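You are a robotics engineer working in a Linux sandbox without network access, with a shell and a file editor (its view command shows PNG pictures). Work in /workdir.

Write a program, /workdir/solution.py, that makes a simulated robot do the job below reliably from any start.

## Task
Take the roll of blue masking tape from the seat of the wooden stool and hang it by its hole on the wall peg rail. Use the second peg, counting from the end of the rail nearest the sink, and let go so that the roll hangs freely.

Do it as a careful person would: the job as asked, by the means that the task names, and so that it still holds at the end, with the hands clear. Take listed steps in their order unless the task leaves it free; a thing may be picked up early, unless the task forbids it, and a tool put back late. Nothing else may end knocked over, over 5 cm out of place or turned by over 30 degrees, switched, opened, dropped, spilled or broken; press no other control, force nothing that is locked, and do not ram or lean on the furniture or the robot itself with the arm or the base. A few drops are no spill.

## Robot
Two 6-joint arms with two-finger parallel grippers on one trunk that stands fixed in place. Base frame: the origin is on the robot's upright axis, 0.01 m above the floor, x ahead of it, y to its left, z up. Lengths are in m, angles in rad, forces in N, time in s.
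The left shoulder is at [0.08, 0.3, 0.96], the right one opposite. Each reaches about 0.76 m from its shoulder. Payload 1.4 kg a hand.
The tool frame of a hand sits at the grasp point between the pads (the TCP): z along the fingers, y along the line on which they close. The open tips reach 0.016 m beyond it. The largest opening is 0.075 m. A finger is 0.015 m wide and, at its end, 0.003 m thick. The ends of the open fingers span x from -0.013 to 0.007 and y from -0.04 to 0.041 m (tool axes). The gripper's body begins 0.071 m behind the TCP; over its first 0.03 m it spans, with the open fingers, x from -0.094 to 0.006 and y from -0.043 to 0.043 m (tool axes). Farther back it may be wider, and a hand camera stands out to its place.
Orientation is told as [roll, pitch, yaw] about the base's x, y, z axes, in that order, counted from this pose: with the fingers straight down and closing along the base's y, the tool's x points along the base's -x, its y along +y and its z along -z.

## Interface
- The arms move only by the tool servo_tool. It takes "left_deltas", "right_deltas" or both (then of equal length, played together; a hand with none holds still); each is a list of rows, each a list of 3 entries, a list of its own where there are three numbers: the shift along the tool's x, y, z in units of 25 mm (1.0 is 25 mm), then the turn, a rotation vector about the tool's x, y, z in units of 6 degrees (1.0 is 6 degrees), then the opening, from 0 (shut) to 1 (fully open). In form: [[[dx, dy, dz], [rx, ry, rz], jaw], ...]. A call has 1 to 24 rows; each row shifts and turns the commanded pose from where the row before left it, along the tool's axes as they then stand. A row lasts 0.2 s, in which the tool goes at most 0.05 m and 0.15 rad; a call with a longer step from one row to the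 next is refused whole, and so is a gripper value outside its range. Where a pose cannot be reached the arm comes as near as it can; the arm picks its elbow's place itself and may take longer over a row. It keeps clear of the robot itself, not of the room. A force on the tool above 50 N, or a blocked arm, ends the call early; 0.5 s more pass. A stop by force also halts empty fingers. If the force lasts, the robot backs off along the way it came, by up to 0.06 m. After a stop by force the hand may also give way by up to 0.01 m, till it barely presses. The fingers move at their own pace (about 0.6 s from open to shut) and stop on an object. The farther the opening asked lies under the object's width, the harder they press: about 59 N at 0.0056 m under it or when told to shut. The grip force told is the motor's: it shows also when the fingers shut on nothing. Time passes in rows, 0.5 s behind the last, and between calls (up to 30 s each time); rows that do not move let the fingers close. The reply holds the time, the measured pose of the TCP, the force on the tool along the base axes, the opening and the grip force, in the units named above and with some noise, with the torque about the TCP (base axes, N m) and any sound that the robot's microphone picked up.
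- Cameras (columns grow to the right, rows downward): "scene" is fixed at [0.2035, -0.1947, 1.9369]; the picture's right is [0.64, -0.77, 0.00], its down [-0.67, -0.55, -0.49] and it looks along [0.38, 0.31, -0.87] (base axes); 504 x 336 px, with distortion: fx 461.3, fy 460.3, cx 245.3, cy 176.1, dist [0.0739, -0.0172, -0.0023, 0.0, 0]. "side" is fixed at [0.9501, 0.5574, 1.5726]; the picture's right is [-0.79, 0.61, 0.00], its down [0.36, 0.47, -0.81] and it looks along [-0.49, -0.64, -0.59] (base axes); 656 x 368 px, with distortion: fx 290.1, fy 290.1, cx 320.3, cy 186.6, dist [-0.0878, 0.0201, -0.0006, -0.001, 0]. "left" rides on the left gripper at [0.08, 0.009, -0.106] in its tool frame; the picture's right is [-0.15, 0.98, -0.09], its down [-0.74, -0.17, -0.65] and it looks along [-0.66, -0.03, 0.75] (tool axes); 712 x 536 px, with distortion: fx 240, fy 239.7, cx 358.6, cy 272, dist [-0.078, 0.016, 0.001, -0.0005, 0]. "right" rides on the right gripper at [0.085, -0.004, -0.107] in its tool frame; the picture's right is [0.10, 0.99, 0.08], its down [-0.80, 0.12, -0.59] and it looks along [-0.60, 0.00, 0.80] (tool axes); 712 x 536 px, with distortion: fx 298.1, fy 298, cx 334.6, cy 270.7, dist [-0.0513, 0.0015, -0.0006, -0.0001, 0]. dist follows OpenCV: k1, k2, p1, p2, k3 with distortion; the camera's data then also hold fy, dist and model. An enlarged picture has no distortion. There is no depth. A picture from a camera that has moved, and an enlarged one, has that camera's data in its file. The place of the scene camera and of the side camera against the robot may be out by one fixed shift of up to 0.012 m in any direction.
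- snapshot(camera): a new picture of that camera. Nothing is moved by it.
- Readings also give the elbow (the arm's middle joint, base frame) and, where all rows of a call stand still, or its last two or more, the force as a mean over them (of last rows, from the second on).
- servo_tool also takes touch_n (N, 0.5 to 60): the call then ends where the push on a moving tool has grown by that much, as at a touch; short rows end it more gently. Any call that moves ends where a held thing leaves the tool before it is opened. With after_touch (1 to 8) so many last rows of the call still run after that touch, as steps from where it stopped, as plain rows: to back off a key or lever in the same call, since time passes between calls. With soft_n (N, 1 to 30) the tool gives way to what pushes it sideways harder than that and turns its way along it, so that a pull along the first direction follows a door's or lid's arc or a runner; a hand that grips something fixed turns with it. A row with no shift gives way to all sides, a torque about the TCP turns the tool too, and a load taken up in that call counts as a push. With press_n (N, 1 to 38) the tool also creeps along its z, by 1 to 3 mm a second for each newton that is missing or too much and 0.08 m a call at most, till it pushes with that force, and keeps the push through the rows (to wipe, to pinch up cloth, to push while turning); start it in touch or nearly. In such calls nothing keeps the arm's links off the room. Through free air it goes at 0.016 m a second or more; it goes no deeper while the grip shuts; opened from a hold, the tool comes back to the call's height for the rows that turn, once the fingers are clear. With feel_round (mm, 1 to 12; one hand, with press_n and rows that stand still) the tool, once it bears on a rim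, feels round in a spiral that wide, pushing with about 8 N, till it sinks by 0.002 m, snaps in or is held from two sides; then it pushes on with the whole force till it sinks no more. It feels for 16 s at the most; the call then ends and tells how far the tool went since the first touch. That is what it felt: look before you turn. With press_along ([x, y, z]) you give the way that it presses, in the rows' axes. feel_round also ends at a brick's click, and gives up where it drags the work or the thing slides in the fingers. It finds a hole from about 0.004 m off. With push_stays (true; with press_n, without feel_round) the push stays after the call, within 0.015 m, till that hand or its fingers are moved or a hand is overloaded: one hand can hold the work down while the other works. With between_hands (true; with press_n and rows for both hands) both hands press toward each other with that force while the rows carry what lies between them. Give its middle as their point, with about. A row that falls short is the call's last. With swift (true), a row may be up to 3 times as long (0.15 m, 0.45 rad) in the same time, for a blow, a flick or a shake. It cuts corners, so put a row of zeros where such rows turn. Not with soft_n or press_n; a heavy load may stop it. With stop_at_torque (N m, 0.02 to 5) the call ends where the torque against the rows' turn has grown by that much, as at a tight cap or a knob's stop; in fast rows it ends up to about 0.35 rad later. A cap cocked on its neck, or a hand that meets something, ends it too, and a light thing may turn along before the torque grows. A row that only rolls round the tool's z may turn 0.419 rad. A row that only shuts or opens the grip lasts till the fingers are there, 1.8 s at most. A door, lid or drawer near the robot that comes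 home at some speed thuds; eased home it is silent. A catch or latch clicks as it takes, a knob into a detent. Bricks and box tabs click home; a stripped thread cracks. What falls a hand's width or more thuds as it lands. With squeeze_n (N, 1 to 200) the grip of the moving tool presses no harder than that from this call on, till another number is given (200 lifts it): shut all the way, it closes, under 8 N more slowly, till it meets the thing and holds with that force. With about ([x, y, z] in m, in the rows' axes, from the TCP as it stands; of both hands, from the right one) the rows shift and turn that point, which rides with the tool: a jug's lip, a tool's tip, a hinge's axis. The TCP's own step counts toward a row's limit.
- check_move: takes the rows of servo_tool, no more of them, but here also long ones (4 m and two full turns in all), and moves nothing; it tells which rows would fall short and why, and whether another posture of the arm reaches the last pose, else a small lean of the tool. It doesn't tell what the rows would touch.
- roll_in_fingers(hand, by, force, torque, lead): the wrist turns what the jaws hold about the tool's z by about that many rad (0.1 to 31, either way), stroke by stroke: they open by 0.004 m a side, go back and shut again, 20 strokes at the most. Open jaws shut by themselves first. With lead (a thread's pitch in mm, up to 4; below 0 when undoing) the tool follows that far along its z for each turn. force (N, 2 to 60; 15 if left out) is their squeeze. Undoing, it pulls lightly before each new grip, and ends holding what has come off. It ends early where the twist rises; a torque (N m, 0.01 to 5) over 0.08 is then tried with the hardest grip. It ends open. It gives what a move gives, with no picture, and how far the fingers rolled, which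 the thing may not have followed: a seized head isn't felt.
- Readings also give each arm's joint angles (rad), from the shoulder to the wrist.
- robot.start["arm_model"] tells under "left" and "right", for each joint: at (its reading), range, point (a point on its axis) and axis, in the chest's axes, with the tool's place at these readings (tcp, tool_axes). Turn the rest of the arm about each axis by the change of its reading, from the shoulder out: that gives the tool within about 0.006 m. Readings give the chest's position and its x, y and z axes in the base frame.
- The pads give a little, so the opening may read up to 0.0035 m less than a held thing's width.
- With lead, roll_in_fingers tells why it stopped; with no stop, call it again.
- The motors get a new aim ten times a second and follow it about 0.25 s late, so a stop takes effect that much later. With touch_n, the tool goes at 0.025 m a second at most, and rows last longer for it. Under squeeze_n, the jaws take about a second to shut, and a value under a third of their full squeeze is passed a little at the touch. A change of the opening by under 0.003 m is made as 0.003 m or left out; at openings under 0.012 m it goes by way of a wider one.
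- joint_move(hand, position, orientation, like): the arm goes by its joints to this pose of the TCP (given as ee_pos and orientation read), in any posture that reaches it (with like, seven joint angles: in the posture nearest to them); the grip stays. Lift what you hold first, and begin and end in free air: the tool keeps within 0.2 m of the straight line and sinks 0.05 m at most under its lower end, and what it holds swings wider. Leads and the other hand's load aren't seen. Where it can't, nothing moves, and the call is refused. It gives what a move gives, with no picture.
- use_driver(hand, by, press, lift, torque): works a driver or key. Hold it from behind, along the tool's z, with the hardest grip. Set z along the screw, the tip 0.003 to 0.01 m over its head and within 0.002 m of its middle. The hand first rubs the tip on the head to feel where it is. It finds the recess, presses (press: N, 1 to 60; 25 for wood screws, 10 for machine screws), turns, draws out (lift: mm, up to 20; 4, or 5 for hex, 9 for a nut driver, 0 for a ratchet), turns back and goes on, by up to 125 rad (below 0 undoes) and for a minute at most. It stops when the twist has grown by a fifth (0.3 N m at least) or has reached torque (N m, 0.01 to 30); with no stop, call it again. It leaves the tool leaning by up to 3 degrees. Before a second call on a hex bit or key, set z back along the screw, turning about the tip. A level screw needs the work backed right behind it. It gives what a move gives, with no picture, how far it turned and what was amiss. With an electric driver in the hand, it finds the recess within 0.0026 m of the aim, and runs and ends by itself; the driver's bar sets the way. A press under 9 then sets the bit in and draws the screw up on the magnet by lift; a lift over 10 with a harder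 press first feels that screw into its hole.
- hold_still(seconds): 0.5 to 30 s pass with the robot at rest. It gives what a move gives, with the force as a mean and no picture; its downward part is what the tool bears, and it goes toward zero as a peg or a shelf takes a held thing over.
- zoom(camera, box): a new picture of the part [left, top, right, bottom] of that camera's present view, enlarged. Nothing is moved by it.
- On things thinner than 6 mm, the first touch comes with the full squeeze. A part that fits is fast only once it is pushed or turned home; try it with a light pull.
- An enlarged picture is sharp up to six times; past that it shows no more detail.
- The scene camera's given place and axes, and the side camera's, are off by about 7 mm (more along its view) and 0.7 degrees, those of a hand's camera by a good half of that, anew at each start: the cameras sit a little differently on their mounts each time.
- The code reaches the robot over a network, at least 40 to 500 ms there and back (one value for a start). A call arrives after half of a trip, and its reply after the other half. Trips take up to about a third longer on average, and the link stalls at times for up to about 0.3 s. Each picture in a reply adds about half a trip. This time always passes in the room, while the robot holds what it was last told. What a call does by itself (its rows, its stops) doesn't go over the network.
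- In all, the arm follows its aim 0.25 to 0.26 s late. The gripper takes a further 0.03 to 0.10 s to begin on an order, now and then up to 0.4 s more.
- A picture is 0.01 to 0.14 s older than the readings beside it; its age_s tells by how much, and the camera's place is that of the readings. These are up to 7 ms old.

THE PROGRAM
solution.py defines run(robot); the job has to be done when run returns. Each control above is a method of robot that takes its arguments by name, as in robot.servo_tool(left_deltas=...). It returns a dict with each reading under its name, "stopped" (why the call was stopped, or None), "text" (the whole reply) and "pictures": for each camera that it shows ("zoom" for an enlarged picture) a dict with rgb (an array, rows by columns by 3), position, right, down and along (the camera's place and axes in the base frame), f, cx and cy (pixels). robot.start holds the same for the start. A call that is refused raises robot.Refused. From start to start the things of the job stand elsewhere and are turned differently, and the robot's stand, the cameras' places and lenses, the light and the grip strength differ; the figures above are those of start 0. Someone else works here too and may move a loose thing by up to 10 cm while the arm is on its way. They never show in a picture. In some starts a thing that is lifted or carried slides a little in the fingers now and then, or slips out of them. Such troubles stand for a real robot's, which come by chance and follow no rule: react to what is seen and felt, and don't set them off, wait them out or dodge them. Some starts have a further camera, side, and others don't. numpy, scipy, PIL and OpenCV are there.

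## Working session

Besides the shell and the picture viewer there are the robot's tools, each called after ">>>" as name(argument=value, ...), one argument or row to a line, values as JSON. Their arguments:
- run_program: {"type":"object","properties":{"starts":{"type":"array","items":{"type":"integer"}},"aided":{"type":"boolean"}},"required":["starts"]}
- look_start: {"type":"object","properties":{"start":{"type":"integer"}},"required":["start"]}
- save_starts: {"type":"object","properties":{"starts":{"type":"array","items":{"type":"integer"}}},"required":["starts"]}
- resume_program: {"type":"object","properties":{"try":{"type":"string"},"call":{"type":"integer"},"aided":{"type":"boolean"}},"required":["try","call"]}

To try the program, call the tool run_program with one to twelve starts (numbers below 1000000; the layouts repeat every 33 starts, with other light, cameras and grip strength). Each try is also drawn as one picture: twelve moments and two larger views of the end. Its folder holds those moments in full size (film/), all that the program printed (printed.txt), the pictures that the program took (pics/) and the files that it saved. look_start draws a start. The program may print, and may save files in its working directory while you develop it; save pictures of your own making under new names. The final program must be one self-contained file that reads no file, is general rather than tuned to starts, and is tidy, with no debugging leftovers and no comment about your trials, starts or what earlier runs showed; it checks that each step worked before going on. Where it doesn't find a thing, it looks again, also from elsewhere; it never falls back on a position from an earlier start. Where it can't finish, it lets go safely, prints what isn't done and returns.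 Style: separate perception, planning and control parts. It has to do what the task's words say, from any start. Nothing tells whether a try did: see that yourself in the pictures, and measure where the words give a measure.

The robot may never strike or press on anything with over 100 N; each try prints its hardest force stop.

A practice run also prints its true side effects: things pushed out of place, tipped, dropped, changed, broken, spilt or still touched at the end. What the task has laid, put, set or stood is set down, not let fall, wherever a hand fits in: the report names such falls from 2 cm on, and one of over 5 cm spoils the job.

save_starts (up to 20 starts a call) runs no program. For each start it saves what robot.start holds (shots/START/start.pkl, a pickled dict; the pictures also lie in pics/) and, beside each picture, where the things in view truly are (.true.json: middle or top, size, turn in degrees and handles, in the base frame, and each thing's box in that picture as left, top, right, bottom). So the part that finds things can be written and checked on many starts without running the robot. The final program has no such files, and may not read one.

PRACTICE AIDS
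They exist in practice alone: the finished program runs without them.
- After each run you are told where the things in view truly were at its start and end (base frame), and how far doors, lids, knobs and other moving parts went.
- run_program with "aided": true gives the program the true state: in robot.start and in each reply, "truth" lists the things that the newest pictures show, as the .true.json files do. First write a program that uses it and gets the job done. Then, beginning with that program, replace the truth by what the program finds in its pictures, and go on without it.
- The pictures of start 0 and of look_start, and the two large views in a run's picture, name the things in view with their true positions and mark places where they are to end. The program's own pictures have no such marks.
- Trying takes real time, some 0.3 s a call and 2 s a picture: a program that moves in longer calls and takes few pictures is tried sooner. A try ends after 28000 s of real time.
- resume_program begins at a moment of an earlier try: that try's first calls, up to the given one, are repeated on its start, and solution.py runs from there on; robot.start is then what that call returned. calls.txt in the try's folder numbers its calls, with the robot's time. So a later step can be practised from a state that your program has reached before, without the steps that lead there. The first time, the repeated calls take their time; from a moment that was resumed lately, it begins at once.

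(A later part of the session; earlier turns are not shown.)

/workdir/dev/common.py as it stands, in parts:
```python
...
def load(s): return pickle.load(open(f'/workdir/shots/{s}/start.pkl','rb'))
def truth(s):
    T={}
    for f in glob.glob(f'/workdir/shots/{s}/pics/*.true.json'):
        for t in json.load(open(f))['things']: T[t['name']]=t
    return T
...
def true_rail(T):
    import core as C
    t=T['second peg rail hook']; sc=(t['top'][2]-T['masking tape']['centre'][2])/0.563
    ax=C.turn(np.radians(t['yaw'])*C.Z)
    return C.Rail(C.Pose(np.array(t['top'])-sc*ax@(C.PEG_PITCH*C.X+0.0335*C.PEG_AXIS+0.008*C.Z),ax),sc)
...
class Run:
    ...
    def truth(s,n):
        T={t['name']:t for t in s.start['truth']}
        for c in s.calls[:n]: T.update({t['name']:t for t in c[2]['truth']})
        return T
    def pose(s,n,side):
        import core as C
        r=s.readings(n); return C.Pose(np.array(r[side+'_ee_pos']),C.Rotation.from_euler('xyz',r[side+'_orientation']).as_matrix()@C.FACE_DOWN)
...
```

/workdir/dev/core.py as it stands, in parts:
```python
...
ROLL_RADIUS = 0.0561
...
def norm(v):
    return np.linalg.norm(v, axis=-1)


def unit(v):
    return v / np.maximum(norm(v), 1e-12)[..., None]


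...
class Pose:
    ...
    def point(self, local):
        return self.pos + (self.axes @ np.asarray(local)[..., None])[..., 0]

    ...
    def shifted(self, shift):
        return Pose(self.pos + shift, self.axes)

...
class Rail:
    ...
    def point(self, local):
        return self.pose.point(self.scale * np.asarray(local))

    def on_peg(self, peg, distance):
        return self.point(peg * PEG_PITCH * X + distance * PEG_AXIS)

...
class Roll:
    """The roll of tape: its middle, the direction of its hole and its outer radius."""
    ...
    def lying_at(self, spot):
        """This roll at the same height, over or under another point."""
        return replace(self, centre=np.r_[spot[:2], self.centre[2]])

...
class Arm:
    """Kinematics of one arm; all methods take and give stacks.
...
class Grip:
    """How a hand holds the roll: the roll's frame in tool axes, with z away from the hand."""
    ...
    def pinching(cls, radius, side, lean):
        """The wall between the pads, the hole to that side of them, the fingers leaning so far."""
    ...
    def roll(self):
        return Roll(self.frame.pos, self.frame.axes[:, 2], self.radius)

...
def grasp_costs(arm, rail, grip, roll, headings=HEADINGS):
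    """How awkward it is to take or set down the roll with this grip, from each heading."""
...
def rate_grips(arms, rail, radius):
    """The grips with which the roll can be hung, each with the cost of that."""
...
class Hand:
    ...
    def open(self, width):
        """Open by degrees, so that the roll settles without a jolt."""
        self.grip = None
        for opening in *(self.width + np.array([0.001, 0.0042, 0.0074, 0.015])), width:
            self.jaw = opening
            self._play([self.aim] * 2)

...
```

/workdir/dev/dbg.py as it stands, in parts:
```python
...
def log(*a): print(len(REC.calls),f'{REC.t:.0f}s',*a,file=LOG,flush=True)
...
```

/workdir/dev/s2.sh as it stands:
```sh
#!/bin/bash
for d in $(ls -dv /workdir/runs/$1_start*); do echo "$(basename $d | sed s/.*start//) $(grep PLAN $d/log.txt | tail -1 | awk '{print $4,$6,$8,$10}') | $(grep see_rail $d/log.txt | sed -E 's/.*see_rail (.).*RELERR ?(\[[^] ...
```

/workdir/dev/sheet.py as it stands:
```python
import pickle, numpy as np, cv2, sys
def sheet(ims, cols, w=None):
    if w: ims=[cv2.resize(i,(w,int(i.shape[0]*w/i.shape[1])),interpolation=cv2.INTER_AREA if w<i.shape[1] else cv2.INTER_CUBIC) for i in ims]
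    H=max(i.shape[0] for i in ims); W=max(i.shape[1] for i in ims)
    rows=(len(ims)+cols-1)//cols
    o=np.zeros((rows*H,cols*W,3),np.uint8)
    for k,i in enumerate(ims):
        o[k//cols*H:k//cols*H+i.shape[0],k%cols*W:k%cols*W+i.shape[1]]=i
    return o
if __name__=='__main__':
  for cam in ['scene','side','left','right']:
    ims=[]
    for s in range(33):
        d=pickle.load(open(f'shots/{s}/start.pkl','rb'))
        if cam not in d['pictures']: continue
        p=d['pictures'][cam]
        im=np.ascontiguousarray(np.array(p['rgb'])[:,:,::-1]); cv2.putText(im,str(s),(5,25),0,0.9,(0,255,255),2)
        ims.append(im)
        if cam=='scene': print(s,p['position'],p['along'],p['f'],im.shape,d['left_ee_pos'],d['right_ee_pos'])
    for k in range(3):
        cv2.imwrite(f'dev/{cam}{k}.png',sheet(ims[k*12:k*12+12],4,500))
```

```bash
cd /workdir/dev && ./s2.sh 024; cut -c1-170 ../runs/024_start232/log.txt | head -90
```

```text
159 right -32.0 -1.0 1.63 | T[0 -4 1] T[-1 -4 0] T[-1 -3 0] T[0 -4 1] T[1 -3 2] T[1 -4 1]  | 0.89 0.91 0.91 0.9 0.82 0.89 | far 6 | 0.19 0.71 
210 right -32.0 -1.0 1.88 | T[2 -6 -1] T[0 -5 0] T[0 -5 0] T[1 -5 1] T[1 -4 1] T[0 -4 0]  | 0.87 0.83 0.86 0.68 0.85 0.8 | far 6 | 0.6 1.17 
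     3 0s PLAN left lean 14.3 side -1.0 cost 3.52 spot [0.484 0.018 0.794]
214 right -16.0 1.0 1.17 | T[0 -5 0] T[1 -5 0] T[0 -4 0] T[0 -4 0] T[0 -4 0] T[0 -4 1]  | 0.8 0.91 0.96 0.9 0.86 0.77 | far 6 | 0.42 1.4 
220 right -16.0 1.0 4.62 | T[1 -7 0] T[1 -6 0] T[0 -5 0] T[0 -6 0] T[0 -4 0] T[0 -3 0]  | 0.8 0.77 0.81 0.81 0.75 0.74 | far 6 | 0.75 1.99 
221 right -32.0 -1.0 1.28 | T[3 -5 1] T[2 -5 1] T[2 -5 1] T[2 -5 1] T[1 -4 0] T[2 -5 1]  | 0.81 0.9 0.92 0.85 0.7 0.77 | far 6 | 0.72 1.23 
224 right 16.0 1.0 1.38 | T[2 -5 -2] T[0 -4 0] T[0 -3 1] T[0 -3 1] T[0 -3 1] T[0 -4 1]  | 0.77 0.87 0.84 0.84 0.87 0.85 | far 6 | 0.23 0.9 
     41 65s STOP stopped in row 4 (right hand): the held thing left the tool; the commanded pose is now the measured one [-1.1, -0.6, -
     41 65s TROUBLE in fetch the roll slipped out of the fingers
     54 86s STOP stopped in row 4 (right hand): the held thing left the tool; the commanded pose is now the measured one [0.8, -0.3, -0
     54 86s TROUBLE in fetch the roll slipped out of the fingers
225 right -32.0 -1.0 2.52 | T[0 -4 0] T[0 -4 0] T[-1 -4 0] T[0 -5 1] T[1 -3 1] T[1 -4 0]  | 0.89 0.88 0.91 0.82 0.8 0.79 | far 6 | 0.05 0.59 
229 right -16.0 -1.0 0.18 | T[4 -6 0] T[4 -5 0] T[4 -5 1] T[3 -5 1] T[3 -4 0] T[4 -4 0]  | 0.84 0.97 0.97 0.77 0.86 0.72 | far 6 | 1.26 1.72 
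232 right 16.0 1.0 0.95 | T[0 -5 0] T[0 -4 -1] T[0 -4 0] T[0 -3 0] T[0 -4 -1] T[0 -4 0]  | 0.73 0.88 0.85 0.78 0.84 0.82 | far 6 | 0.61 1.28 
     18 33s STOP stopped in row 8 (right hand): the held thing left the tool; the commanded pose is now the measured one [0.8, -0.7, 0.
     18 33s TROUBLE in travel the roll slipped out of the fingers
     18 33s TROUBLE in hang the roll slipped out of the fingers
     21 33s PLAN left lean 28.6 side 1.0 cost 4.93 spot [ 0.462 -0.003  0.795]
     62 117s STOP stopped in row 2 (right hand): the held thing left the tool; the commanded pose is now the measured one [-0.2, -0.5, 
     62 117s TROUBLE in fetch the roll slipped out of the fingers
243 right 24.0 1.0 2.33 | T[1 -6 1] T[-1 -4 1] T[0 -4 1] T[0 -3 1] T[-1 -2 1] T[0 -2 0]  | 0.66 0.81 0.76 0.78 0.8 0.77 | far 6 | 0.36 1.13 
     3 0s PLAN left lean 14.3 side 1.0 cost 4.42 spot [0.488 0.048 0.796]
253 right -16.0 1.0 3.37 | T[2 -7 2] T[0 -6 2] T[0 -6 3] T[1 -5 2] T[-1 -4 2] T[0 -4 2]  | 0.75 0.76 0.86 0.72 0.68 0.9 | far 6 | 0.35 1.55 
258 right -32.0 -1.0 5.21 | T[0 -3 -4] T[-2 0 -2] T[-2 1 -1] T[-1 -3 -1] T[1 -4 0] T[1 -4 0]  | 0.85 0.84 0.83 0.71 0.66 0.79 | far 6 | 0.06 0.75 
1 0s count margin 0.61 shift 134
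1 0s rail err [9 3 3] -0.4 1.005
3 0s search err [-15  -8  12] seat [548  -3]
3 0s PLAN right lean -32.0 side -1.0 cost 1.52 spot None
4 13s travel right [-0.   -0.01  0.01  0.    0.01  0.01] clear [61]
5 13s lying (array([ -6,  -9, -12]), array([-4.1,  0.4]), 'vs expected', array([  9,  -1, -24]))
8 17s lying (array([-4, -7, -7]), array([-4.5,  0.3]), 'vs expected', array([2, 2, 6]))
10 21s advance True [1 0 1] [-5.9 -5.2  1.1] slack 0.19
11 21s   grip change [-3 -3 -1] [ 0.  -0.5] depth 24 match 0.9 w 0.0619
13 24s   grip change [-3  1 -1] [ 0.3 -0.5] depth 24 match 0.88 w 0.0197
16 28s   grip change [-5 -1 11] [-2.3 -1.2] depth 12 match 0.9 w 0.0187
17 28s hanging d [44] into [-0.24  0.96  0.12] y -1.0 slack 0.34 clear [28]
18 33s STOP stopped in row 8 (right hand): the held thing left the tool; the commanded pose is now the measured one [0.8, -0.7, 0.0] [-0.1, -0.2, -0.6]
18 33s TROUBLE in travel the roll slipped out of the fingers
18 33s TROUBLE in hang the roll slipped out of the fingers
18 33s HANGS False [-130 -273 -579]
21 33s search err [-2 -2 13] seat [-11  -1]
21 33s PLAN left lean 28.6 side 1.0 cost 4.93 spot [ 0.462 -0.003  0.795]
22 44s travel right [ 0.01  0.    0.   -0.01  0.   -0.01] clear [71]
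24 51s travel left [ 0.   -0.01  0.    0.   -0.    0.01] clear [55]
25 51s lying (array([-2,  2, -2]), array([ 0.8, -0.5]), 'vs expected', array([ -1,   4, -15]))
28 55s lying (array([ 1,  2, -4]), array([ 0.4, -0.8]), 'vs expected', array([ 3,  0, -3]))
32 62s advance True [-5  2 -4] [ 2.5 -3.   4.2] slack 0.19
33 62s   grip change [-2 -1  3] [-5.2 -3.7] depth 16 match 0.76 w 0.0619
35 69s   grip change [-5 -7  5] [-4.6 -3.6] depth 14 match 0.8 w 0.029
39 74s   grip change [11  6  1] [8.  3.1] depth 12 match 0.74 w 0.0216
40 77s travel left [-0.    0.02  0.01  0.   -0.01 -0.01] clear [25]
41 80s lower True [ 1  1 -7] [-1.4  0.4  2.6] slack 0.38
46 87s open 0.062
51 92s search err [ -7  -4 -13] seat [-11  -1]
51 92s PLAN right lean 16.0 side 1.0 cost 0.86 spot None
52 100s travel left [ 0.    0.01 -0.    0.    0.   -0.01] clear [71]
53 104s travel right [-0.   -0.01  0.    0.    0.01 -0.01] clear [65]
54 104s lying (array([ -1, -12,  -5]), array([-0.8, -2.6]), 'vs expected', array([ 5, -8,  8]))
56 106s lying (array([  3, -10,  -5]), array([-1.4, -2.9]), 'vs expected', array([4, 1, 0]))
57 110s advance True [1 0 0] [-2.3 -0.6  1. ] slack 0.42
58 110s   grip change [0 5 0] [ 0.8 -0.1] depth 24 match 0.83 w 0.0622
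60 113s   grip change [-3 -3  2] [ 1.1 -0.6] depth 22 match 0.85 w 0.0235
62 117s STOP stopped in row 2 (right hand): the held thing left the tool; the commanded pose is now the measured one [-0.2, -0.5, 0.3] [-0.4, 0.3, -0.7]
62 117s TROUBLE in fetch the roll slipped out of the fingers
62 117s HANGS False [  17 -329 -579]
65 117s search err [-1 -1 14] seat [-12  -1]
65 117s PLAN right lean 16.0 side 1.0 cost 0.95 spot None
66 122s travel right [-0.    0.01  0.01 -0.01  0.    0.  ] clear [67]
67 122s lying (array([ -3, -12,  -4]), array([-0.5, -1.8]), 'vs expected', array([ -2, -11, -18]))
70 126s lying (array([  5, -11,  -4]), array([-1.3, -2.5]), 'vs expected', array([8, 1, 0]))
74 132s advance True [0 0 1] [2.2 0.4 1.3] slack 0.4
75 132s   grip change [3 3 0] [ 0.4 -0.7] depth 24 match 0.85 w 0.0624
77 135s   grip change [-5 -3  3] [-0.2 -1.5] depth 22 match 0.85 w 0.0242
80 139s   grip change [4 2 0] [7.6 1.3] depth 22 match 0.84 w 0.0223
81 139s hanging d [44] into [-0.12  0.99  0.12] y 0.99 slack 0.26 clear [21]
83 148s travel right [ 0.    0.02  0.01  0.05 -0.01 -0.  ] clear [78]
84 148s   grip change [ 4  1 -1] [7.4 1.3] depth 22 match 0.82 w 0.0209
85 148s   by_roll seen err [ 1 -5  0] post [ -6   1 -15] before [-13  16 -13]
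85 148s   locate sup 0.73 step [-8 -1 11] [-2.6 -1.5  0. ] ev [-0.28  0.31  0.39  0.    0.    0.    0.    0.  ]
85 148s   see_rail True est [  44 -199  -64] RELERR [ 0 -5  0] armerr [-24   0   8] [-2.9 -2.   1.2]
85 148s count margin 1.28 shift 0
85 148s hanging d [44] into [-0.12  0.96  0.24] y 0.92 slack 0.19 clear [24]
86 157s travel right [-0.   -0.    0.02  0.05  0.    0.  ] clear [25]
88 157s   by_roll seen err [ 2 -5  1] post [ 2 -6  3] before [ -5 -10   6]
88 157s   locate sup 0.88 step [ 2  0 -2] [-1.2  0.9 -0.3] ev [-0.01  0.59  0.35  0.    0.    0.    0.    0.  ]
88 157s   see_rail True est [  10 -112  -35] RELERR [ 0 -4 -1] armerr [-23  -4   5] [-3.2 -0.4 -0.6]
92 168s advance True [-2 -2  4] [8.8 2.7 1.9] slack 0.44
94 168s   by_roll seen err [ 2 -6  2] post [ 0 -5  0] before [ 1 -5  1]
94 168s   locate sup 0.85 step [ 0  0 -1] [-0.5  0.  -0.2] ev [0.   0.54 0.29 0.02 0.02 0.   0.   0.  ]
94 168s   see_rail True est [   5 -123  -16] RELERR [ 0 -4  0] armerr [-22  -3   4] [-3.5 -0.2 -0.8]
96 178s advance True [-1  0 -1] [4.1 1.8 0.6] slack 0.2
98 178s   by_roll seen err [ 1 -3  1] post [ 0 -2 -1] before [ 1 -1 -1]
98 178s   locate sup 0.78 step [-1  1  1] [-0.1 -0.2  0.1] ev [0.   0.48 0.25 0.06 0.   0.   0.   0.  ]
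98 178s   see_rail True est [  1 -76   3] RELERR [ 0 -3  0] armerr [-23  -2   5] [-3.5 -0.3 -0.5]
99 187s advance True [ 1 -1  1] [-12.8  -4.6  -9.4] slack 0.19
101 187s   by_roll seen err [ 1 -4  1] post [ 0 -3 -1] before [-1 -4 -1]
101 187s   locate sup 0.84 step [ 0  0 -1] [-0.6 -0.1  0.1] ev [0.   0.39 0.44 0.   0.   0.   0.   0.  ]
101 187s   see_rail True est [  4 -49  -8] RELERR [ 0 -4 -1] armerr [-23  -3   5] [-4.  -0.3 -0.6]
102 195s lower True [1 0 1] [-9.9 -2.5 -5.6] slack 0.2
104 195s   by_roll seen err [ 2 -4  1] post [ 1 -2 -1] before [ 0 -3 -1]
104 195s   locate sup 0.82 step [-1  0  0] [-0.3 -0.2  0.3] ev [0.   0.39 0.37 0.   0.   0.   0.   0.  ]
104 195s   see_rail True est [ -1 -41 -23] RELERR [ 0 -4  0] armerr [-23  -3   5] [-4.1 -0.4 -0.4]
109 208s open 0.05
112 214s HANGS True [ -1 -21 -31]
```

View /workdir/runs/024_start232/film.png

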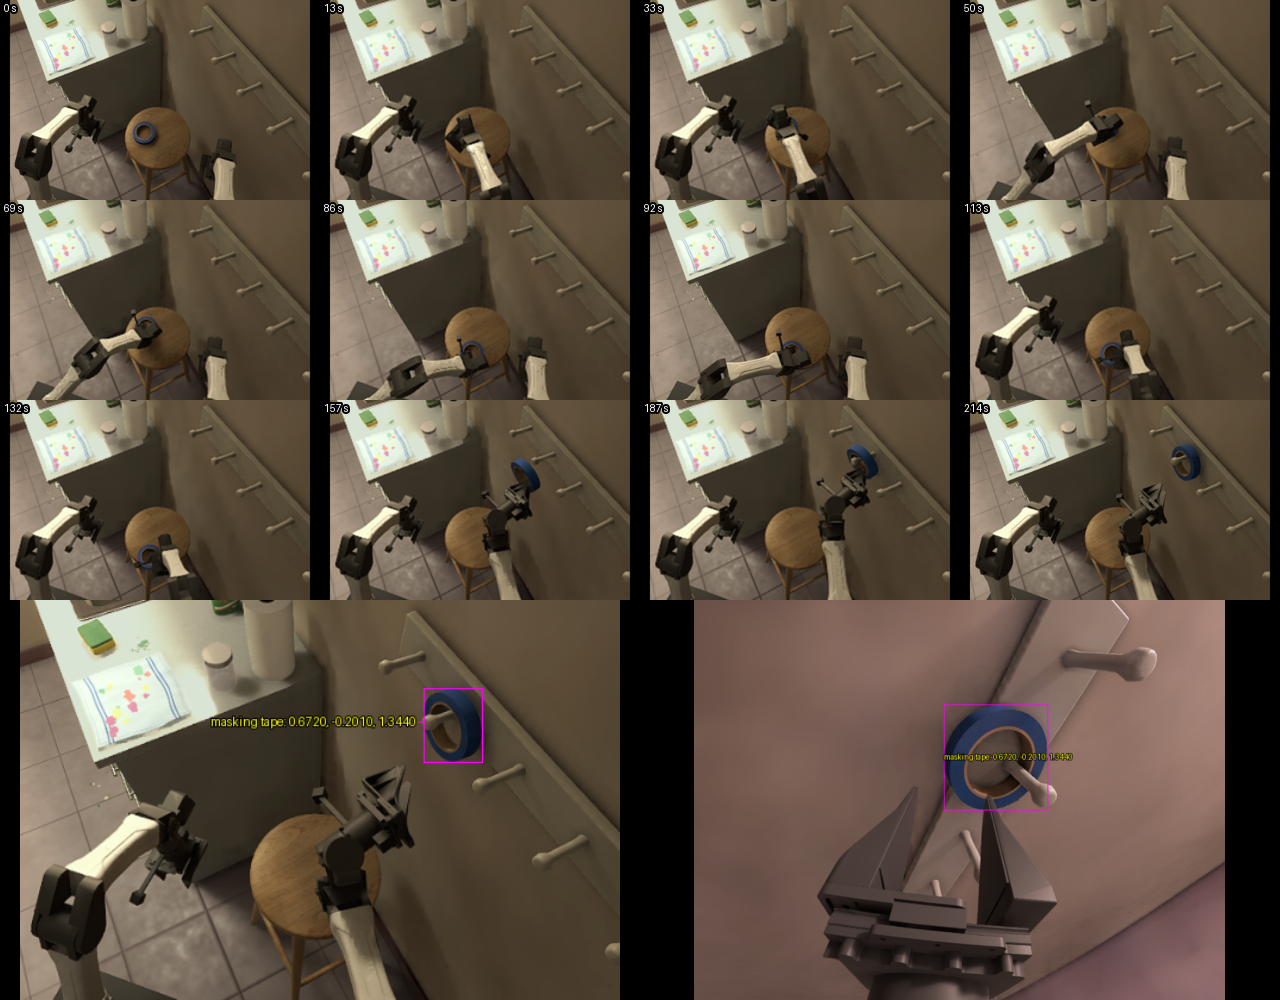

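```bash
cd /workdir/runs && python3 - <<'E'
import glob,re
for f in sorted(glob.glob('0*_start*/log.txt')):
    L=open(f).read().split('\n')
    ev=[]
    for l in L:
        m=re.search(r'^(\d+) (\d+)s\s+grip change \[([^]]*)\] \[([^]]*)\] depth (-?\d+).* w ([\d.]+)',l)
        if m:
            d=[int(x) for x in m[3].split()]
            if float(m[6])<0.05 and (int(m[5])<18 or max(map(abs,d))>7): ev.append(f"{m[1]}:slide{d}d{m[5]}")
        if 'left the tool' in l: ev.append(l.split()[0]+':OUT'+l.split('stopped in')[1][:7])
        if 'PLAN' in l: ev.append('P'+l.split()[5]+('r' if 'spot [' in l else ''))
        if ' open ' in l: ev.append('open')
    if any('slide' in e or 'OUT' in e for e in ev) and int(f[:3])>=10: print(f[:-8],' '.join(ev))
E
```

```text
012_start10 P8.0 20:slide[10, 2, 10]d12 open
012_start14 P8.0 P16.0 25:slide[-4, 2, 3]d17 28:slide[2, -1, 1]d16 31:slide[0, 0, 0]d17 open
012_start15 P-24.0 17:slide[6, -1, 19]d2 open
013_start1 P-32.0 14:OUT row 3  P-32.0 open
013_start19 P8.0 P8.0 27:slide[7, 2, 7]d13 open
013_start6 P-16.0 P-24.0 P8.0 P8.0 35:slide[4, 2, 2]d16 open
014_start101 P-8.0 17:OUT row 6  P-16.0 open
014_start103 P-0.0 P8.0 25:OUT row 3  P-0.0 open
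015_start110 P8.0 P-24.0 30:slide[-2, -1, 4]d16 open
015_start111 P14.3r open P24.0 40:slide[16, 5, 12]d3 open P24.0 61:slide[3, 1, 3]d17 open
015_start112 P8.0 P8.0 25:slide[8, 2, 6]d15 open
015_start115 P-32.0 P-16.0 26:slide[16, -1, 27]d0 27:OUT row 4  P-16.0 open
021_start115 P-32.0 15:slide[-7, -2, 19]d6 open P-32.0 open
021_start126 P-32.0 P40.1r 26:slide[6, -4, 6]d10 29:slide[1, 0, 1]d11 open P16.0 open
021_start127 P-16.0 14:OUT row 2  P-16.0 29:OUT row 4  P-16.0 open
022_start132 P8.0 33:slide[1, 0, 0]d17 open
022_start159 P-24.0 P40.1r P40.1r 25:slide[10, 1, 12]d0 open
023_start39 P-24.0 P8.0 28:slide[6, 2, 5]d17 open
024_start224 P16.0 17:slide[7, 1, 19]d-1 open P16.0 41:OUT row 4  P16.0 54:OUT row 4  P16.0 open
024_start232 P-32.0 16:slide[-5, -1, 11]d12 18:OUT row 8  P28.6r 35:slide[-5, -7, 5]d14 39:slide[11, 6, 1]d12 open P16.0 62:OUT row 2  P16.0 open
024_start243 P14.3r open P24.0 P24.0 52:slide[-3, -5, 5]d16 55:slide[0, 1, 3]d13 open
```

```bash
cd /workdir/runs && cut -c1-170 022_start159/log.txt | head -40; echo; cut -c1-170 021_start126/log.txt | head -34; cat ../dev/x_reach.py
```

```text
1 0s count margin 0.19 shift 265
1 0s rail err [ 0 11 -9] 1.0 0.994
1 0s INJECT miscount 1
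3 0s search err [ -3 -17   1] seat [  3 -15]
3 0s PLAN right lean -24.0 side -1.0 cost 0.33 spot None
4 10s travel right [-0.   -0.01  0.    0.01  0.01  0.01] clear [63]
5 10s lying (array([4, 6, 4]), array([2.9, 0.2]), 'vs expected', array([ 7, 23,  3]))
7 13s lying (array([ 1, 10,  6]), array([ 3. , -0.1]), 'vs expected', array([67, 62,  2]))
7 13s TROUBLE in fetch the roll is no longer where it was
7 13s HANGS False [-115 -197 -581]
9 13s search err [ -4 -17   2] seat [  3 -15]
9 13s PLAN right lean 40.1 side 1.0 cost 6.37 spot [ 0.514 -0.067  0.785]
12 31s travel right [ 0.   -0.   -0.02  0.01  0.01 -0.01] clear [40]
13 31s lying (array([0, 5, 4]), array([ 2.7, -0.6]), 'vs expected', array([ 5, 21,  2]))
13 31s PLAN left lean 40.1 side -1.0 cost 5.71 spot [0.471 0.007 0.785]
14 39s travel right [ 0.    0.01 -0.01  0.01 -0.01  0.01] clear [70]
15 45s travel left [ 0.   -0.01  0.01  0.    0.01 -0.01] clear [40]
16 45s lying (array([1, 0, 1]), array([2.4, 0.7]), 'vs expected', array([ 1, -5, -3]))
18 48s lying (array([ 0, -4,  0]), array([2.3, 0.6]), 'vs expected', array([-1, -4, -1]))
22 54s advance True [-3  1 -4] [0.1 0.3 3.9] slack 0.11
23 54s   grip change [-1  4  5] [-0.6  2. ] depth 7 match 0.78 w 0.062
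25 57s   grip change [10  1 12] [-2.2  2.5] depth 0 match 0.76 w 0.0188
30 65s open 0.062
30 65s TROUBLE in fetch the grip is too shallow
32 68s HANGS False [-113 -184 -581]
34 68s search err [ -3 -17  -2] seat [  3 -15]
34 68s TROUBLE in plan_pick the roll is out of reach
34 68s TROUBLE in fetch the roll is out of reach
34 68s HANGS False [-113 -184 -581]
36 68s search err [ -4 -17   0] seat [  3 -15]
36 68s TROUBLE in plan_pick the roll is out of reach
36 68s TROUBLE in fetch the roll is out of reach
36 68s HANGS False [-113 -184 -581]
38 68s search err [ -5 -17   3] seat [  3 -15]
38 68s TROUBLE in plan_pick the roll is out of reach
38 68s TROUBLE in fetch the roll is out of reach
38 68s HANGS False [-113 -184 -581]
40 68s search err [ -3 -17  -3] seat [  3 -15]
40 68s TROUBLE in plan_pick the roll is out of reach
40 68s TROUBLE in fetch the roll is out of reach

1 0s count margin 0.73 shift 0
1 0s rail err [5 1 2] -0.4 1.002
3 0s search err [-13   3  15] seat [-7  5]
3 0s PLAN right lean -32.0 side -1.0 cost 1.77 spot None
4 10s travel right [-0.   -0.01  0.01  0.   -0.01 -0.  ] clear [63]
5 10s lying (array([2, 5, 6]), array([ 2.4, -0.6]), 'vs expected', array([15,  3, -9]))
8 13s lying (array([2, 5, 6]), array([ 2.2, -1.1]), 'vs expected', array([56, 62,  0]))
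8 13s TROUBLE in fetch the roll is no longer where it was
8 13s HANGS False [-109 -210 -581]
12 13s search err [-1 -3  8] seat [-7  5]
12 13s PLAN left lean 40.1 side 1.0 cost 6.76 spot [ 0.473 -0.016  0.799]
13 23s travel right [ 0.01  0.01 -0.   -0.    0.01  0.  ] clear [71]
15 30s travel left [-0.   -0.02  0.01 -0.   -0.01  0.01] clear [46]
16 30s lying (array([-1,  1,  2]), array([-0.7, -0.2]), 'vs expected', array([ 1,  5, -6]))
19 33s lying (array([2, 3, 0]), array([-0.7, -1. ]), 'vs expected', array([ 3,  1, -2]))
23 38s advance True [ 0 -1 -4] [-3.2  1.4  1. ] slack 0.11
24 38s   grip change [-1 -1  3] [-1.8 -2. ] depth 9 match 0.8 w 0.0621
26 40s   grip change [ 6 -4  6] [ 0.4 -6.6] depth 10 match 0.76 w 0.023
29 43s   grip change [1 0 1] [ 1.3 -1.9] depth 11 match 0.78 w 0.0223
30 46s travel left [-0.    0.02 -0.    0.01 -0.02 -0.01] clear [28]
31 48s lower True [ 0  1 -6] [-0.4  0.   3.9] slack 0.45
36 54s open 0.062
41 58s search err [-11   4  14] seat [-7  5]
41 58s PLAN right lean 16.0 side 1.0 cost 1.36 spot None
43 67s travel left [ 0.    0.01  0.   -0.01  0.01 -0.01] clear [71]
44 70s travel right [-0.01 -0.01  0.01 -0.01  0.01 -0.01] clear [66]
45 70s lying (array([-2,  8,  4]), array([ 3.7, -1.4]), 'vs expected', array([  9,   4, -11]))
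48 74s lying (array([-3,  9,  3]), array([ 3.6, -1.2]), 'vs expected', array([-1,  1,  0]))
50 77s advance True [-1  1  1] [-4.6 -0.9  1.8] slack 0.29
51 77s   grip change [0 0 0] [ 0.5 -0.4] depth 24 match 0.83 w 0.0621
53 79s   grip change [-3 -2  2] [ 1.2 -0.6] depth 22 match 0.82 w 0.0235
56 82s   grip change [1 0 2] [ 1.9 -1.5] depth 22 match 0.81 w 0.0228
57 82s hanging d [36] into [-0.12  0.99  0.12] y 0.99 slack 0.25 clear [22]
59 90s travel right [-0.    0.02 -0.    0.03 -0.    0.01] clear [70]
from common import *; from core import *; import core,sys
from multiprocessing import Pool
def spare(arm,q): return 0.5163*(1-np.cos((q[...,2]-0.24)/2))
def one(s):
    d=load(s); T=truth(s); rail=true_rail(T); rail=replace(rail,pose=rail.pose.shifted(-0.008*Z)); R=ROLL_RADIUS*rail.scale
    seat=rail.point([0.057,-0.233,0]); seat[2]=.743*rail.scale; room=Room(rail,seat); out=[]
    rng=np.random.default_rng(0); N=6000
    for side in 'left','right':
      arm=Arm(d,side); arm.low[2]=0; sh=rail.pose.local(arm.points[1])-rail.scale*PEG_PITCH*X
      line=f'{s} {side} sh={sh.round(2)} {norm(sh):.2f}'
      for lim in 20,40:
        best=(0,)
        for sd in 1,-1:
          for lean in range(-40,41,10):
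            g=Grip.pinching(R,sd,np.radians(lean))
            t=rng.uniform(-1,1,(N,3))*[lim,0,lim]; t=t[norm(t)<lim]; c=rng.uniform(0,360,len(t))
            axes=rail.pose.axes@turn(np.radians(t))@FACE_WALL@turn(np.radians(c)[:,None]*Z)
            core.HANG_AT=0.04 if lim==20 else 0.048
            route=hanging_route(rail,g,axes); Q=[arm.inverse(p) for p in route]
            sp=np.min([np.minimum(spare(arm,q),arm.slack(q)/5) for q in Q],0); ok=sp>max(best[0],0.0005)
            if not ok.any(): continue
            i=np.flatnonzero(ok)
            hc=np.minimum(room.clearance(*arm.balls(Q[2][i],hand_balls(0.018))),room.clearance(*arm.balls(Q[3][i],hand_balls(0.04))))
            rim=g.roll.ring(1.0,16)+g.roll.half_width*g.roll.axis
            rc=np.min([room.board_distance(p[i][:,None].point(rim)) for p in route[2:]],(0,2))
            i=i[(hc>0.008)&(rc>0.006)]
            if len(i): k=i[np.argmax(sp[i])]; best=(sp[k],sd,lean,t[k,0].round(),t[k,2].round(),route[2].axes[k,2,1].round(2))
        line+=f' | {lim}: '+' '.join(f'{v:.3g}' for v in best)
      if best[0]>0: out.append(line)
    return '\n'.join(out)
if __name__=='__main__':
    for o in Pool(2).map(one,[1,3,7,12,16,17,21,22,23,25,27,28,32]): print(o)
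```

```bash
cd /workdir/dev && cat common.py t_plan.py; grep -h "vs expected" ../runs/0[12]*/log.txt | sed -E "s/.*expected', array\(\[([^]]*)\].*/\1/" | tr -d , | awk '{d=sqrt($1*$1+$2*$2); if(d>35) printf "%d ", d}'
```

```text
import json,glob,pickle,numpy as np,cv2
from sheet import sheet
np.set_printoptions(precision=4,suppress=True,linewidth=200)
def load(s): return pickle.load(open(f'/workdir/shots/{s}/start.pkl','rb'))
def truth(s):
    T={}
    for f in glob.glob(f'/workdir/shots/{s}/pics/*.true.json'):
        for t in json.load(open(f))['things']: T[t['name']]=t
    return T
def starts(): return sorted(int(p.split('/')[-1]) for p in glob.glob('/workdir/shots/*'))
def bgr(p): return np.ascontiguousarray(np.array(p['rgb'])[:,:,::-1])
def true_rail(T):
    import core as C
    t=T['second peg rail hook']; sc=(t['top'][2]-T['masking tape']['centre'][2])/0.563
    ax=C.turn(np.radians(t['yaw'])*C.Z)
    return C.Rail(C.Pose(np.array(t['top'])-sc*ax@(C.PEG_PITCH*C.X+0.0335*C.PEG_AXIS+0.008*C.Z),ax),sc)
def overlay(pic,draws,k=1):
    im=cv2.resize(np.ascontiguousarray(pic.rgb[:,:,::-1]).astype(np.uint8),None,fx=k,fy=k,interpolation=cv2.INTER_CUBIC)
    for (px,n,v),col in zip(draws,[(0,255,0),(0,0,255),(255,255,0),(0,255,255)]):
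        for q in px[v]: cv2.circle(im,tuple(np.round(((q+.5)*k-.5)*16).astype(int)),14,col,-1,cv2.LINE_AA,4)
    return im
def label(im,t): cv2.putText(im,str(t),(5,22),0,0.7,(0,255,255),2); return im
class Run:
    def __init__(s,name):
        s.dir=glob.glob(f'/workdir/runs/{name}')[0]; s.d=pickle.load(open(s.dir+'/rec.pkl','rb')); s.calls=s.d['calls']; s.start=s.d['start']
    def pic(s,n):
        import core as C
        (c,p),=s.calls[n-1][2]['pictures'].items()
        return C.Picture({**p,'rgb':cv2.imdecode(p['rgb'],1)})
    def cam(s,n): return ''.join(s.calls[n-1][2]['pictures'])
    def readings(s,n):
        r=dict(s.start)
        for c in s.calls[:n]: r.update(c[2])
        return r
    def truth(s,n):
        T={t['name']:t for t in s.start['truth']}
        for c in s.calls[:n]: T.update({t['name']:t for t in c[2]['truth']})
        return T
    def pose(s,n,side):
        import core as C
        r=s.readings(n); return C.Pose(np.array(r[side+'_ee_pos']),C.Rotation.from_euler('xyz',r[side+'_orientation']).as_matrix()@C.FACE_DOWN)
def loc_marks(r):
    import core as C
    for m in r.d['marks']:
        if m[0]=='loc':
            pic=r.pic(m[1]).taken_from(C.Pose(*m[2])); pic.sight_range=cv2.imdecode(m[8],-1)/np.float32(1000)
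            g=[x for x in r.d['marks'] if x[0]=='grip' and x[1]==m[1]][0]
            yield m[1],pic,C.Pose(*m[3]),C.Rail(C.Pose(*m[4]),m[5]),m[6],m[7],C.Roll(*g[3:])
class FakeRobot:
    Refused=Exception
    def __init__(s,run): s.run=run; s.start=run.start; s.n=0
    def __getattr__(s,name):
        def f(**k):
            c=s.run.calls[s.n]; s.n+=1; assert c[0]==name,(c[0],name)
            return {**c[2],'pictures':{k:{**p,'rgb':cv2.imdecode(p['rgb'],1)} for k,p in c[2]['pictures'].items()}}
        return f
def looks(name):
    """yield (job, hand, mark, run) set to the state before each see_rail"""
    import core as C
    r=Run(name); fr=FakeRobot(r); job=C.Job.__new__(C.Job); job.link=C.Link(fr); job.rail_camera='scene'; hands={}
    for kind,*m in r.d['marks']:
        if kind!='see': continue
        m=m[0]; s=m['side']
        if s not in hands: job.link.readings=dict(r.start); hands[s]=C.Hand(job.link,s)
        h=hands[s]; job.link.readings=r.readings(m['n']-1); fr.n=m['n']-1; h.arm.error=m['error']
        job.rail=C.Rail(C.Pose(*m['rail'][0]),m['rail'][1]); job.radius=m['grip'][1]; h.grip=C.Grip(C.Pose(*m['grip'][0]),m['grip'][1])
        tr=true_rail(r.truth(0)); m['true']=tr.pose.axes.T@(np.array(r.truth(m['n']+1)['masking tape']['centre'])-tr.on_peg(1,0))
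        m['err']=lambda p,m=m,job=job:(1000*(job.rail.pose.axes.T@(p-job.rail.on_peg(1,0))-m['true'])).round().astype(int)
        yield job,h,m,r
from common import *; from core import *; import time,sys
from multiprocessing import Pool
def desc(p,tr):
    g=p.grip; o=f"{p.arm.side[0]} c={p.cost:.1f} lean={-np.degrees(turn_vector(g.frame.axes)[1]):.0f} s={np.sign(g.frame.pos[1]):.0f}"
    if p.spot is None:
        H,c=plan_hanging(p.arm,tr,g); R=H.route(tr,g); q=p.arm.inverse(R[2])
        o+=f" h={c:.1f} d={H.depth[0]/tr.scale:.3f} into={np.round(tr.pose.axes.T@H.axes@g.roll.axis,2)[[0,2]]} y={H.axes[2,1]:.2f} sl={p.arm.slack(q):.2f} cl={Room(tr).clearance(*p.arm.balls(q[None],hand_balls(.018)))[0]:.3f}"
    return o
def one(s):
    d=load(s); T=truth(s); tr=true_rail(T); roll=Roll(np.array(T['masking tape']['centre']),-Z,ROLL_RADIUS*tr.scale)
    seat=tr.point([0.057,-0.233,0]); seat[2]=roll.centre[2]-roll.half_width; t=time.time()
    arms=[Arm(d,x) for x in ('left','right')]; picks=rate_grips(arms,tr,roll.radius); p=plan_pick(picks,arms,tr,roll,seat)
    out=f'{s} {time.time()-t:.0f}s '+desc(p,tr)
    if p.spot is not None: out+=' -> '+desc(plan_pick(picks,arms,tr,roll.lying_at(p.spot),seat),tr)
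    out+=' |'
    for c in circle(6):
        try: p=plan_pick(picks,arms,tr,roll.lying_at(seat+0.11*c),seat); out+=f' {p.cost:.1f}'+'*'*(p.spot is not None)
        except Trouble: out+=' X'
    return out
if __name__=='__main__':
    for l in range(-32,33,8): g=Grip.pinching(.056,1,np.radians(l)); print(l,g.frame.pos,g.depth)
    for o in Pool(2).map(one,range(33)): print(o)
78 35 61 63 103 58 43 76 57 83 72 84 45 60 37 81 35 56 102 79 58 69 69 82 72 83 91 77 103 83 93 79 70 101 55 88 
```

```bash
cd /workdir/dev && cat > x_moved.py <<'E'
from common import *; from core import *; import time,sys
from multiprocessing import Pool
def one(s):
    d=load(s); T=truth(s); tr=true_rail(T); roll=Roll(np.array(T['masking tape']['centre']),-Z,ROLL_RADIUS*tr.scale)
    seat=tr.point([0.057,-0.233,0]); seat[2]=roll.centre[2]-roll.half_width
    arms=[Arm(d,x) for x in ('left','right')]; rng=np.random.default_rng(s); res=[]
    leans=(0,0.25,0.5,0.6,0.7,0.8,0.9,1.0,1.1)
    while len(res)<60:
        a=rng.uniform(0,2*np.pi); p=roll.centre+rng.uniform(0.03,0.1)*np.array([np.cos(a),np.sin(a),0])
        if norm((p-seat)[:2])>0.115*tr.scale: continue
        k=next((i for i,l in enumerate(leans) if any(np.isfinite(grasp_costs(arm,tr,Grip.pinching(roll.radius,sd,l),roll.lying_at(p)).min()) for arm in arms for sd in (1,-1))),len(leans))
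        res.append(k)
    return np.bincount(res,minlength=len(leans)+1)
if __name__=='__main__':
    for l in (0,0.25,0.5,0.6,0.7,0.8,0.9): g=Grip.pinching(.056,1,l); print(l,g.frame.pos,round(g.depth,4))
    R=np.array(Pool(2).map(one,range(33)))
    for s,r in enumerate(R):
        if r[3:].sum(): print(s,r)
    print(R.sum(0)/R.sum())
E
OMP_NUM_THREADS=1 python3 x_moved.py
```

```text
0 [-0.0052  0.047   0.0065] 0.022
0.25 [-0.0089  0.047   0.0042] 0.022
0.5 [-0.0131  0.047   0.0032] 0.0179
0.6 [-0.0157  0.047   0.0029] 0.015
0.7 [-0.0178  0.047   0.005 ] 0.0106
0.8 [-0.0203  0.047   0.0065] 0.0063
0.9 [-0.0238  0.047   0.0062] 0.0023
1 [31 17 11  0  1  0  0  0  0  0]
5 [31 21  3  3  0  0  0  0  0  2]
16 [26 16 12  2  1  1  0  2  0  0]
17 [41 15  3  1  0  0  0  0  0  0]
18 [46  9  4  1  0  0  0  0  0  0]
25 [32 16  9  3  0  0  0  0  0  0]
27 [22 15 10  8  2  0  1  0  1  1]
[0.7854 0.1535 0.046  0.0091 0.002  0.0005 0.0005 0.001  0.0005 0.0015]
```

```bash
cd /workdir/dev && cat > x_margin.py <<'E'
from common import *; from core import *; import time,sys
from multiprocessing import Pool
def one(s):
    d=load(s); T=truth(s); tr=true_rail(T); R=ROLL_RADIUS*tr.scale
    arms=[Arm(d,x) for x in ('left','right')]; p=min(rate_grips(arms,tr,R),key=lambda p:p.cost); arm=p.arm
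    away=unit(tr.on_peg(1,0.05)-arm.points[1]); out=f'{s} {arm.side} {norm(tr.on_peg(1,0.05)-arm.points[1]):.3f}'
    for sh in 0,0.01,0.02,0.03,0.04,0.05:
        ps=rate_grips([arm],replace(tr,pose=tr.pose.shifted(sh*away)),R)
        out+=f' | {len(ps)} {min([p.cost for p in ps],default=np.inf):.1f}'
    return out
if __name__=='__main__':
    for o in Pool(2).map(one,range(33)): print(o)
E
OMP_NUM_THREADS=1 python3 x_margin.py; for s in 220 253; do grep -E "rail err|hanging d|armerr|advance|lower" ../runs/024_start$s/log.txt | cut -c1-150; done
```

```text
0 left 0.711 | 18 0.2 | 18 0.2 | 18 0.2 | 18 0.7 | 18 1.2 | 17 2.4
1 right 0.718 | 18 0.9 | 18 1.4 | 18 2.0 | 17 3.1 | 15 4.6 | 10 6.4
2 left 0.692 | 18 0.1 | 18 0.1 | 18 0.1 | 18 0.3 | 18 0.5 | 18 1.0
3 left 0.710 | 18 0.1 | 18 0.1 | 18 0.4 | 18 0.8 | 18 1.3 | 18 2.2
4 left 0.682 | 18 0.1 | 18 0.1 | 18 0.1 | 18 0.1 | 18 0.1 | 18 0.4
5 left 0.736 | 18 0.4 | 18 0.8 | 17 1.9 | 16 3.2 | 11 4.8 | 0 inf
6 left 0.700 | 18 0.1 | 18 0.1 | 18 0.1 | 18 0.2 | 18 0.7 | 18 1.2
7 left 0.701 | 18 0.1 | 18 0.2 | 18 0.4 | 18 0.6 | 18 1.0 | 18 1.5
8 left 0.669 | 18 0.2 | 18 0.2 | 18 0.2 | 18 0.2 | 18 0.2 | 18 0.2
9 left 0.713 | 18 0.2 | 18 0.2 | 18 0.2 | 18 0.7 | 18 1.3 | 17 2.3
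10 left 0.708 | 18 0.2 | 18 0.2 | 18 0.2 | 18 0.5 | 18 0.9 | 18 1.7
11 left 0.660 | 18 0.2 | 18 0.2 | 18 0.2 | 18 0.2 | 18 0.2 | 18 0.2
12 right 0.703 | 18 0.8 | 18 1.3 | 17 1.7 | 17 2.6 | 15 3.7 | 11 5.0
13 left 0.703 | 18 0.1 | 18 0.1 | 18 0.1 | 18 0.3 | 18 0.8 | 17 1.4
14 left 0.662 | 18 0.2 | 18 0.2 | 18 0.2 | 18 0.2 | 18 0.2 | 18 0.2
15 left 0.719 | 18 0.1 | 18 0.2 | 18 0.6 | 18 1.0 | 17 2.0 | 16 3.2
16 right 0.718 | 18 0.6 | 18 1.0 | 18 1.5 | 18 2.4 | 17 3.8 | 13 5.2
17 left 0.754 | 18 1.6 | 17 2.7 | 15 4.1 | 6 5.9 | 0 inf | 0 inf
18 left 0.708 | 18 0.2 | 18 0.2 | 18 0.2 | 18 0.5 | 18 1.1 | 17 2.1
19 left 0.676 | 18 0.2 | 18 0.2 | 18 0.2 | 18 0.2 | 18 0.2 | 18 0.2
20 left 0.699 | 18 0.2 | 18 0.2 | 18 0.2 | 18 0.2 | 18 0.5 | 18 1.1
21 right 0.714 | 18 1.1 | 18 1.5 | 17 2.3 | 15 3.4 | 13 4.7 | 6 6.4
22 right 0.759 | 18 2.8 | 17 4.2 | 10 5.8 | 0 inf | 0 inf | 0 inf
23 right 0.709 | 18 0.4 | 18 0.6 | 18 1.0 | 18 1.5 | 18 2.4 | 17 3.7
24 right 0.678 | 18 0.4 | 18 0.5 | 18 0.7 | 18 0.9 | 18 1.5 | 17 2.0
25 right 0.735 | 15 2.8 | 12 3.9 | 8 5.2 | 4 7.3 | 0 inf | 0 inf
26 right 0.703 | 18 0.7 | 18 1.1 | 18 1.5 | 17 2.3 | 15 3.4 | 13 4.7
27 right 0.723 | 18 1.1 | 18 1.6 | 18 2.5 | 16 3.9 | 13 5.3 | 6 7.7
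28 left 0.751 | 18 1.4 | 18 2.3 | 16 3.6 | 11 5.2 | 0 inf | 0 inf
29 left 0.672 | 18 0.2 | 18 0.2 | 18 0.2 | 18 0.2 | 18 0.2 | 18 0.2
30 right 0.623 | 16 0.4 | 17 0.3 | 17 0.3 | 17 0.3 | 17 0.3 | 18 0.3
31 right 0.601 | 18 0.1 | 18 0.1 | 18 0.1 | 18 0.1 | 18 0.1 | 18 0.1
32 left 0.730 | 18 0.5 | 18 0.9 | 18 1.5 | 17 2.4 | 16 3.7 | 11 5.2
1 0s rail err [-9 15  0] 0.3 1.004
20 27s advance True [-2  0 -2] [ 1.8 -0.5  4. ] slack 0.89
27 32s hanging d [54] into [-0.24  0.94  0.24] y 0.71 slack 0.09 clear [27]
31 41s   see_rail True est [  29 -231  -69] RELERR [ 1 -7  0] armerr [16  1 -6] [ 1.5  2.8 -1. ]
31 41s hanging d [45] into [-0.12  0.96  0.24] y 0.72 slack 0.1 clear [26]
34 51s   see_rail True est [   9 -117  -21] RELERR [ 1 -6  0] armerr [19  1 -6] [ 2.1  2.5 -1. ]
36 61s advance True [-1  1 -1] [-3.  -0.5 -2.4] slack 0.61
38 61s   see_rail True est [  11 -124   -8] RELERR [ 0 -5  0] armerr [20  2 -6] [ 2.2  2.4 -0.9]
40 73s advance True [-1 -1  2] [-8.5  2.2 -7.7] slack 0.24
42 73s   see_rail True est [  4 -77   2] RELERR [ 0 -6  0] armerr [20  2 -5] [ 2.3  2.5 -0.5]
43 82s advance True [ 1  0 -2] [-8.5  2.7 -5.9] slack 0.12
45 82s   see_rail True est [  8 -49  -2] RELERR [ 0 -4  0] armerr [22  2 -5] [3.4 2.2 0. ]
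46 92s lower True [0 0 1] [ 1.5 -2.5  3.6] slack 0.16
48 92s   see_rail True est [  1 -39 -23] RELERR [ 0 -3  0] armerr [22  1 -4] [ 3.9  2.1 -0.4]
1 0s rail err [ 4 17 -9] -0.8 0.998
9 14s advance True [-1 -2  0] [-2.7  0.5  2.8] slack 0.76
16 20s hanging d [54] into [-0.24  0.94  0.24] y 0.8 slack 0.15 clear [27]
19 27s   see_rail True est [ -43 -243 -102] RELERR [ 2 -7  2] armerr [12  0 -5] [ 2.9  4.6 -2.5]
19 27s hanging d [45] into [-0.12  0.96  0.24] y 0.72 slack 0.16 clear [25]
22 35s   see_rail True est [   5 -120  -24] RELERR [ 0 -6  2] armerr [14 -1 -8] [ 3.4  3.1 -1.9]
23 44s advance True [-1  1  0] [-5.   2.6 -4.4] slack 0.65
25 44s   see_rail True est [  11 -123   -9] RELERR [ 0 -6  3] armerr [15 -1 -8] [ 3.4  2.8 -1.9]
27 56s advance True [-1  1 -1] [-3.8  2.3 -1.9] slack 0.26
29 56s   see_rail True est [  8 -73   4] RELERR [ 1 -5  2] armerr [15 -2 -8] [ 4.5  2.4 -1.6]
31 66s advance True [0 1 0] [ 0.5  0.6 -1.7] slack 0.16
33 66s   see_rail True est [ 10 -47  -5] RELERR [-1 -4  2] armerr [17 -3 -9] [ 5.1  2.1 -1.4]
34 76s lower True [ 2  1 -1] [ 7.8 -3.5  4.4] slack 0.18
36 76s   see_rail True est [  5 -40 -20] RELERR [ 0 -4  2] armerr [16 -4 -9] [ 4.1  2.4 -2.3]
```

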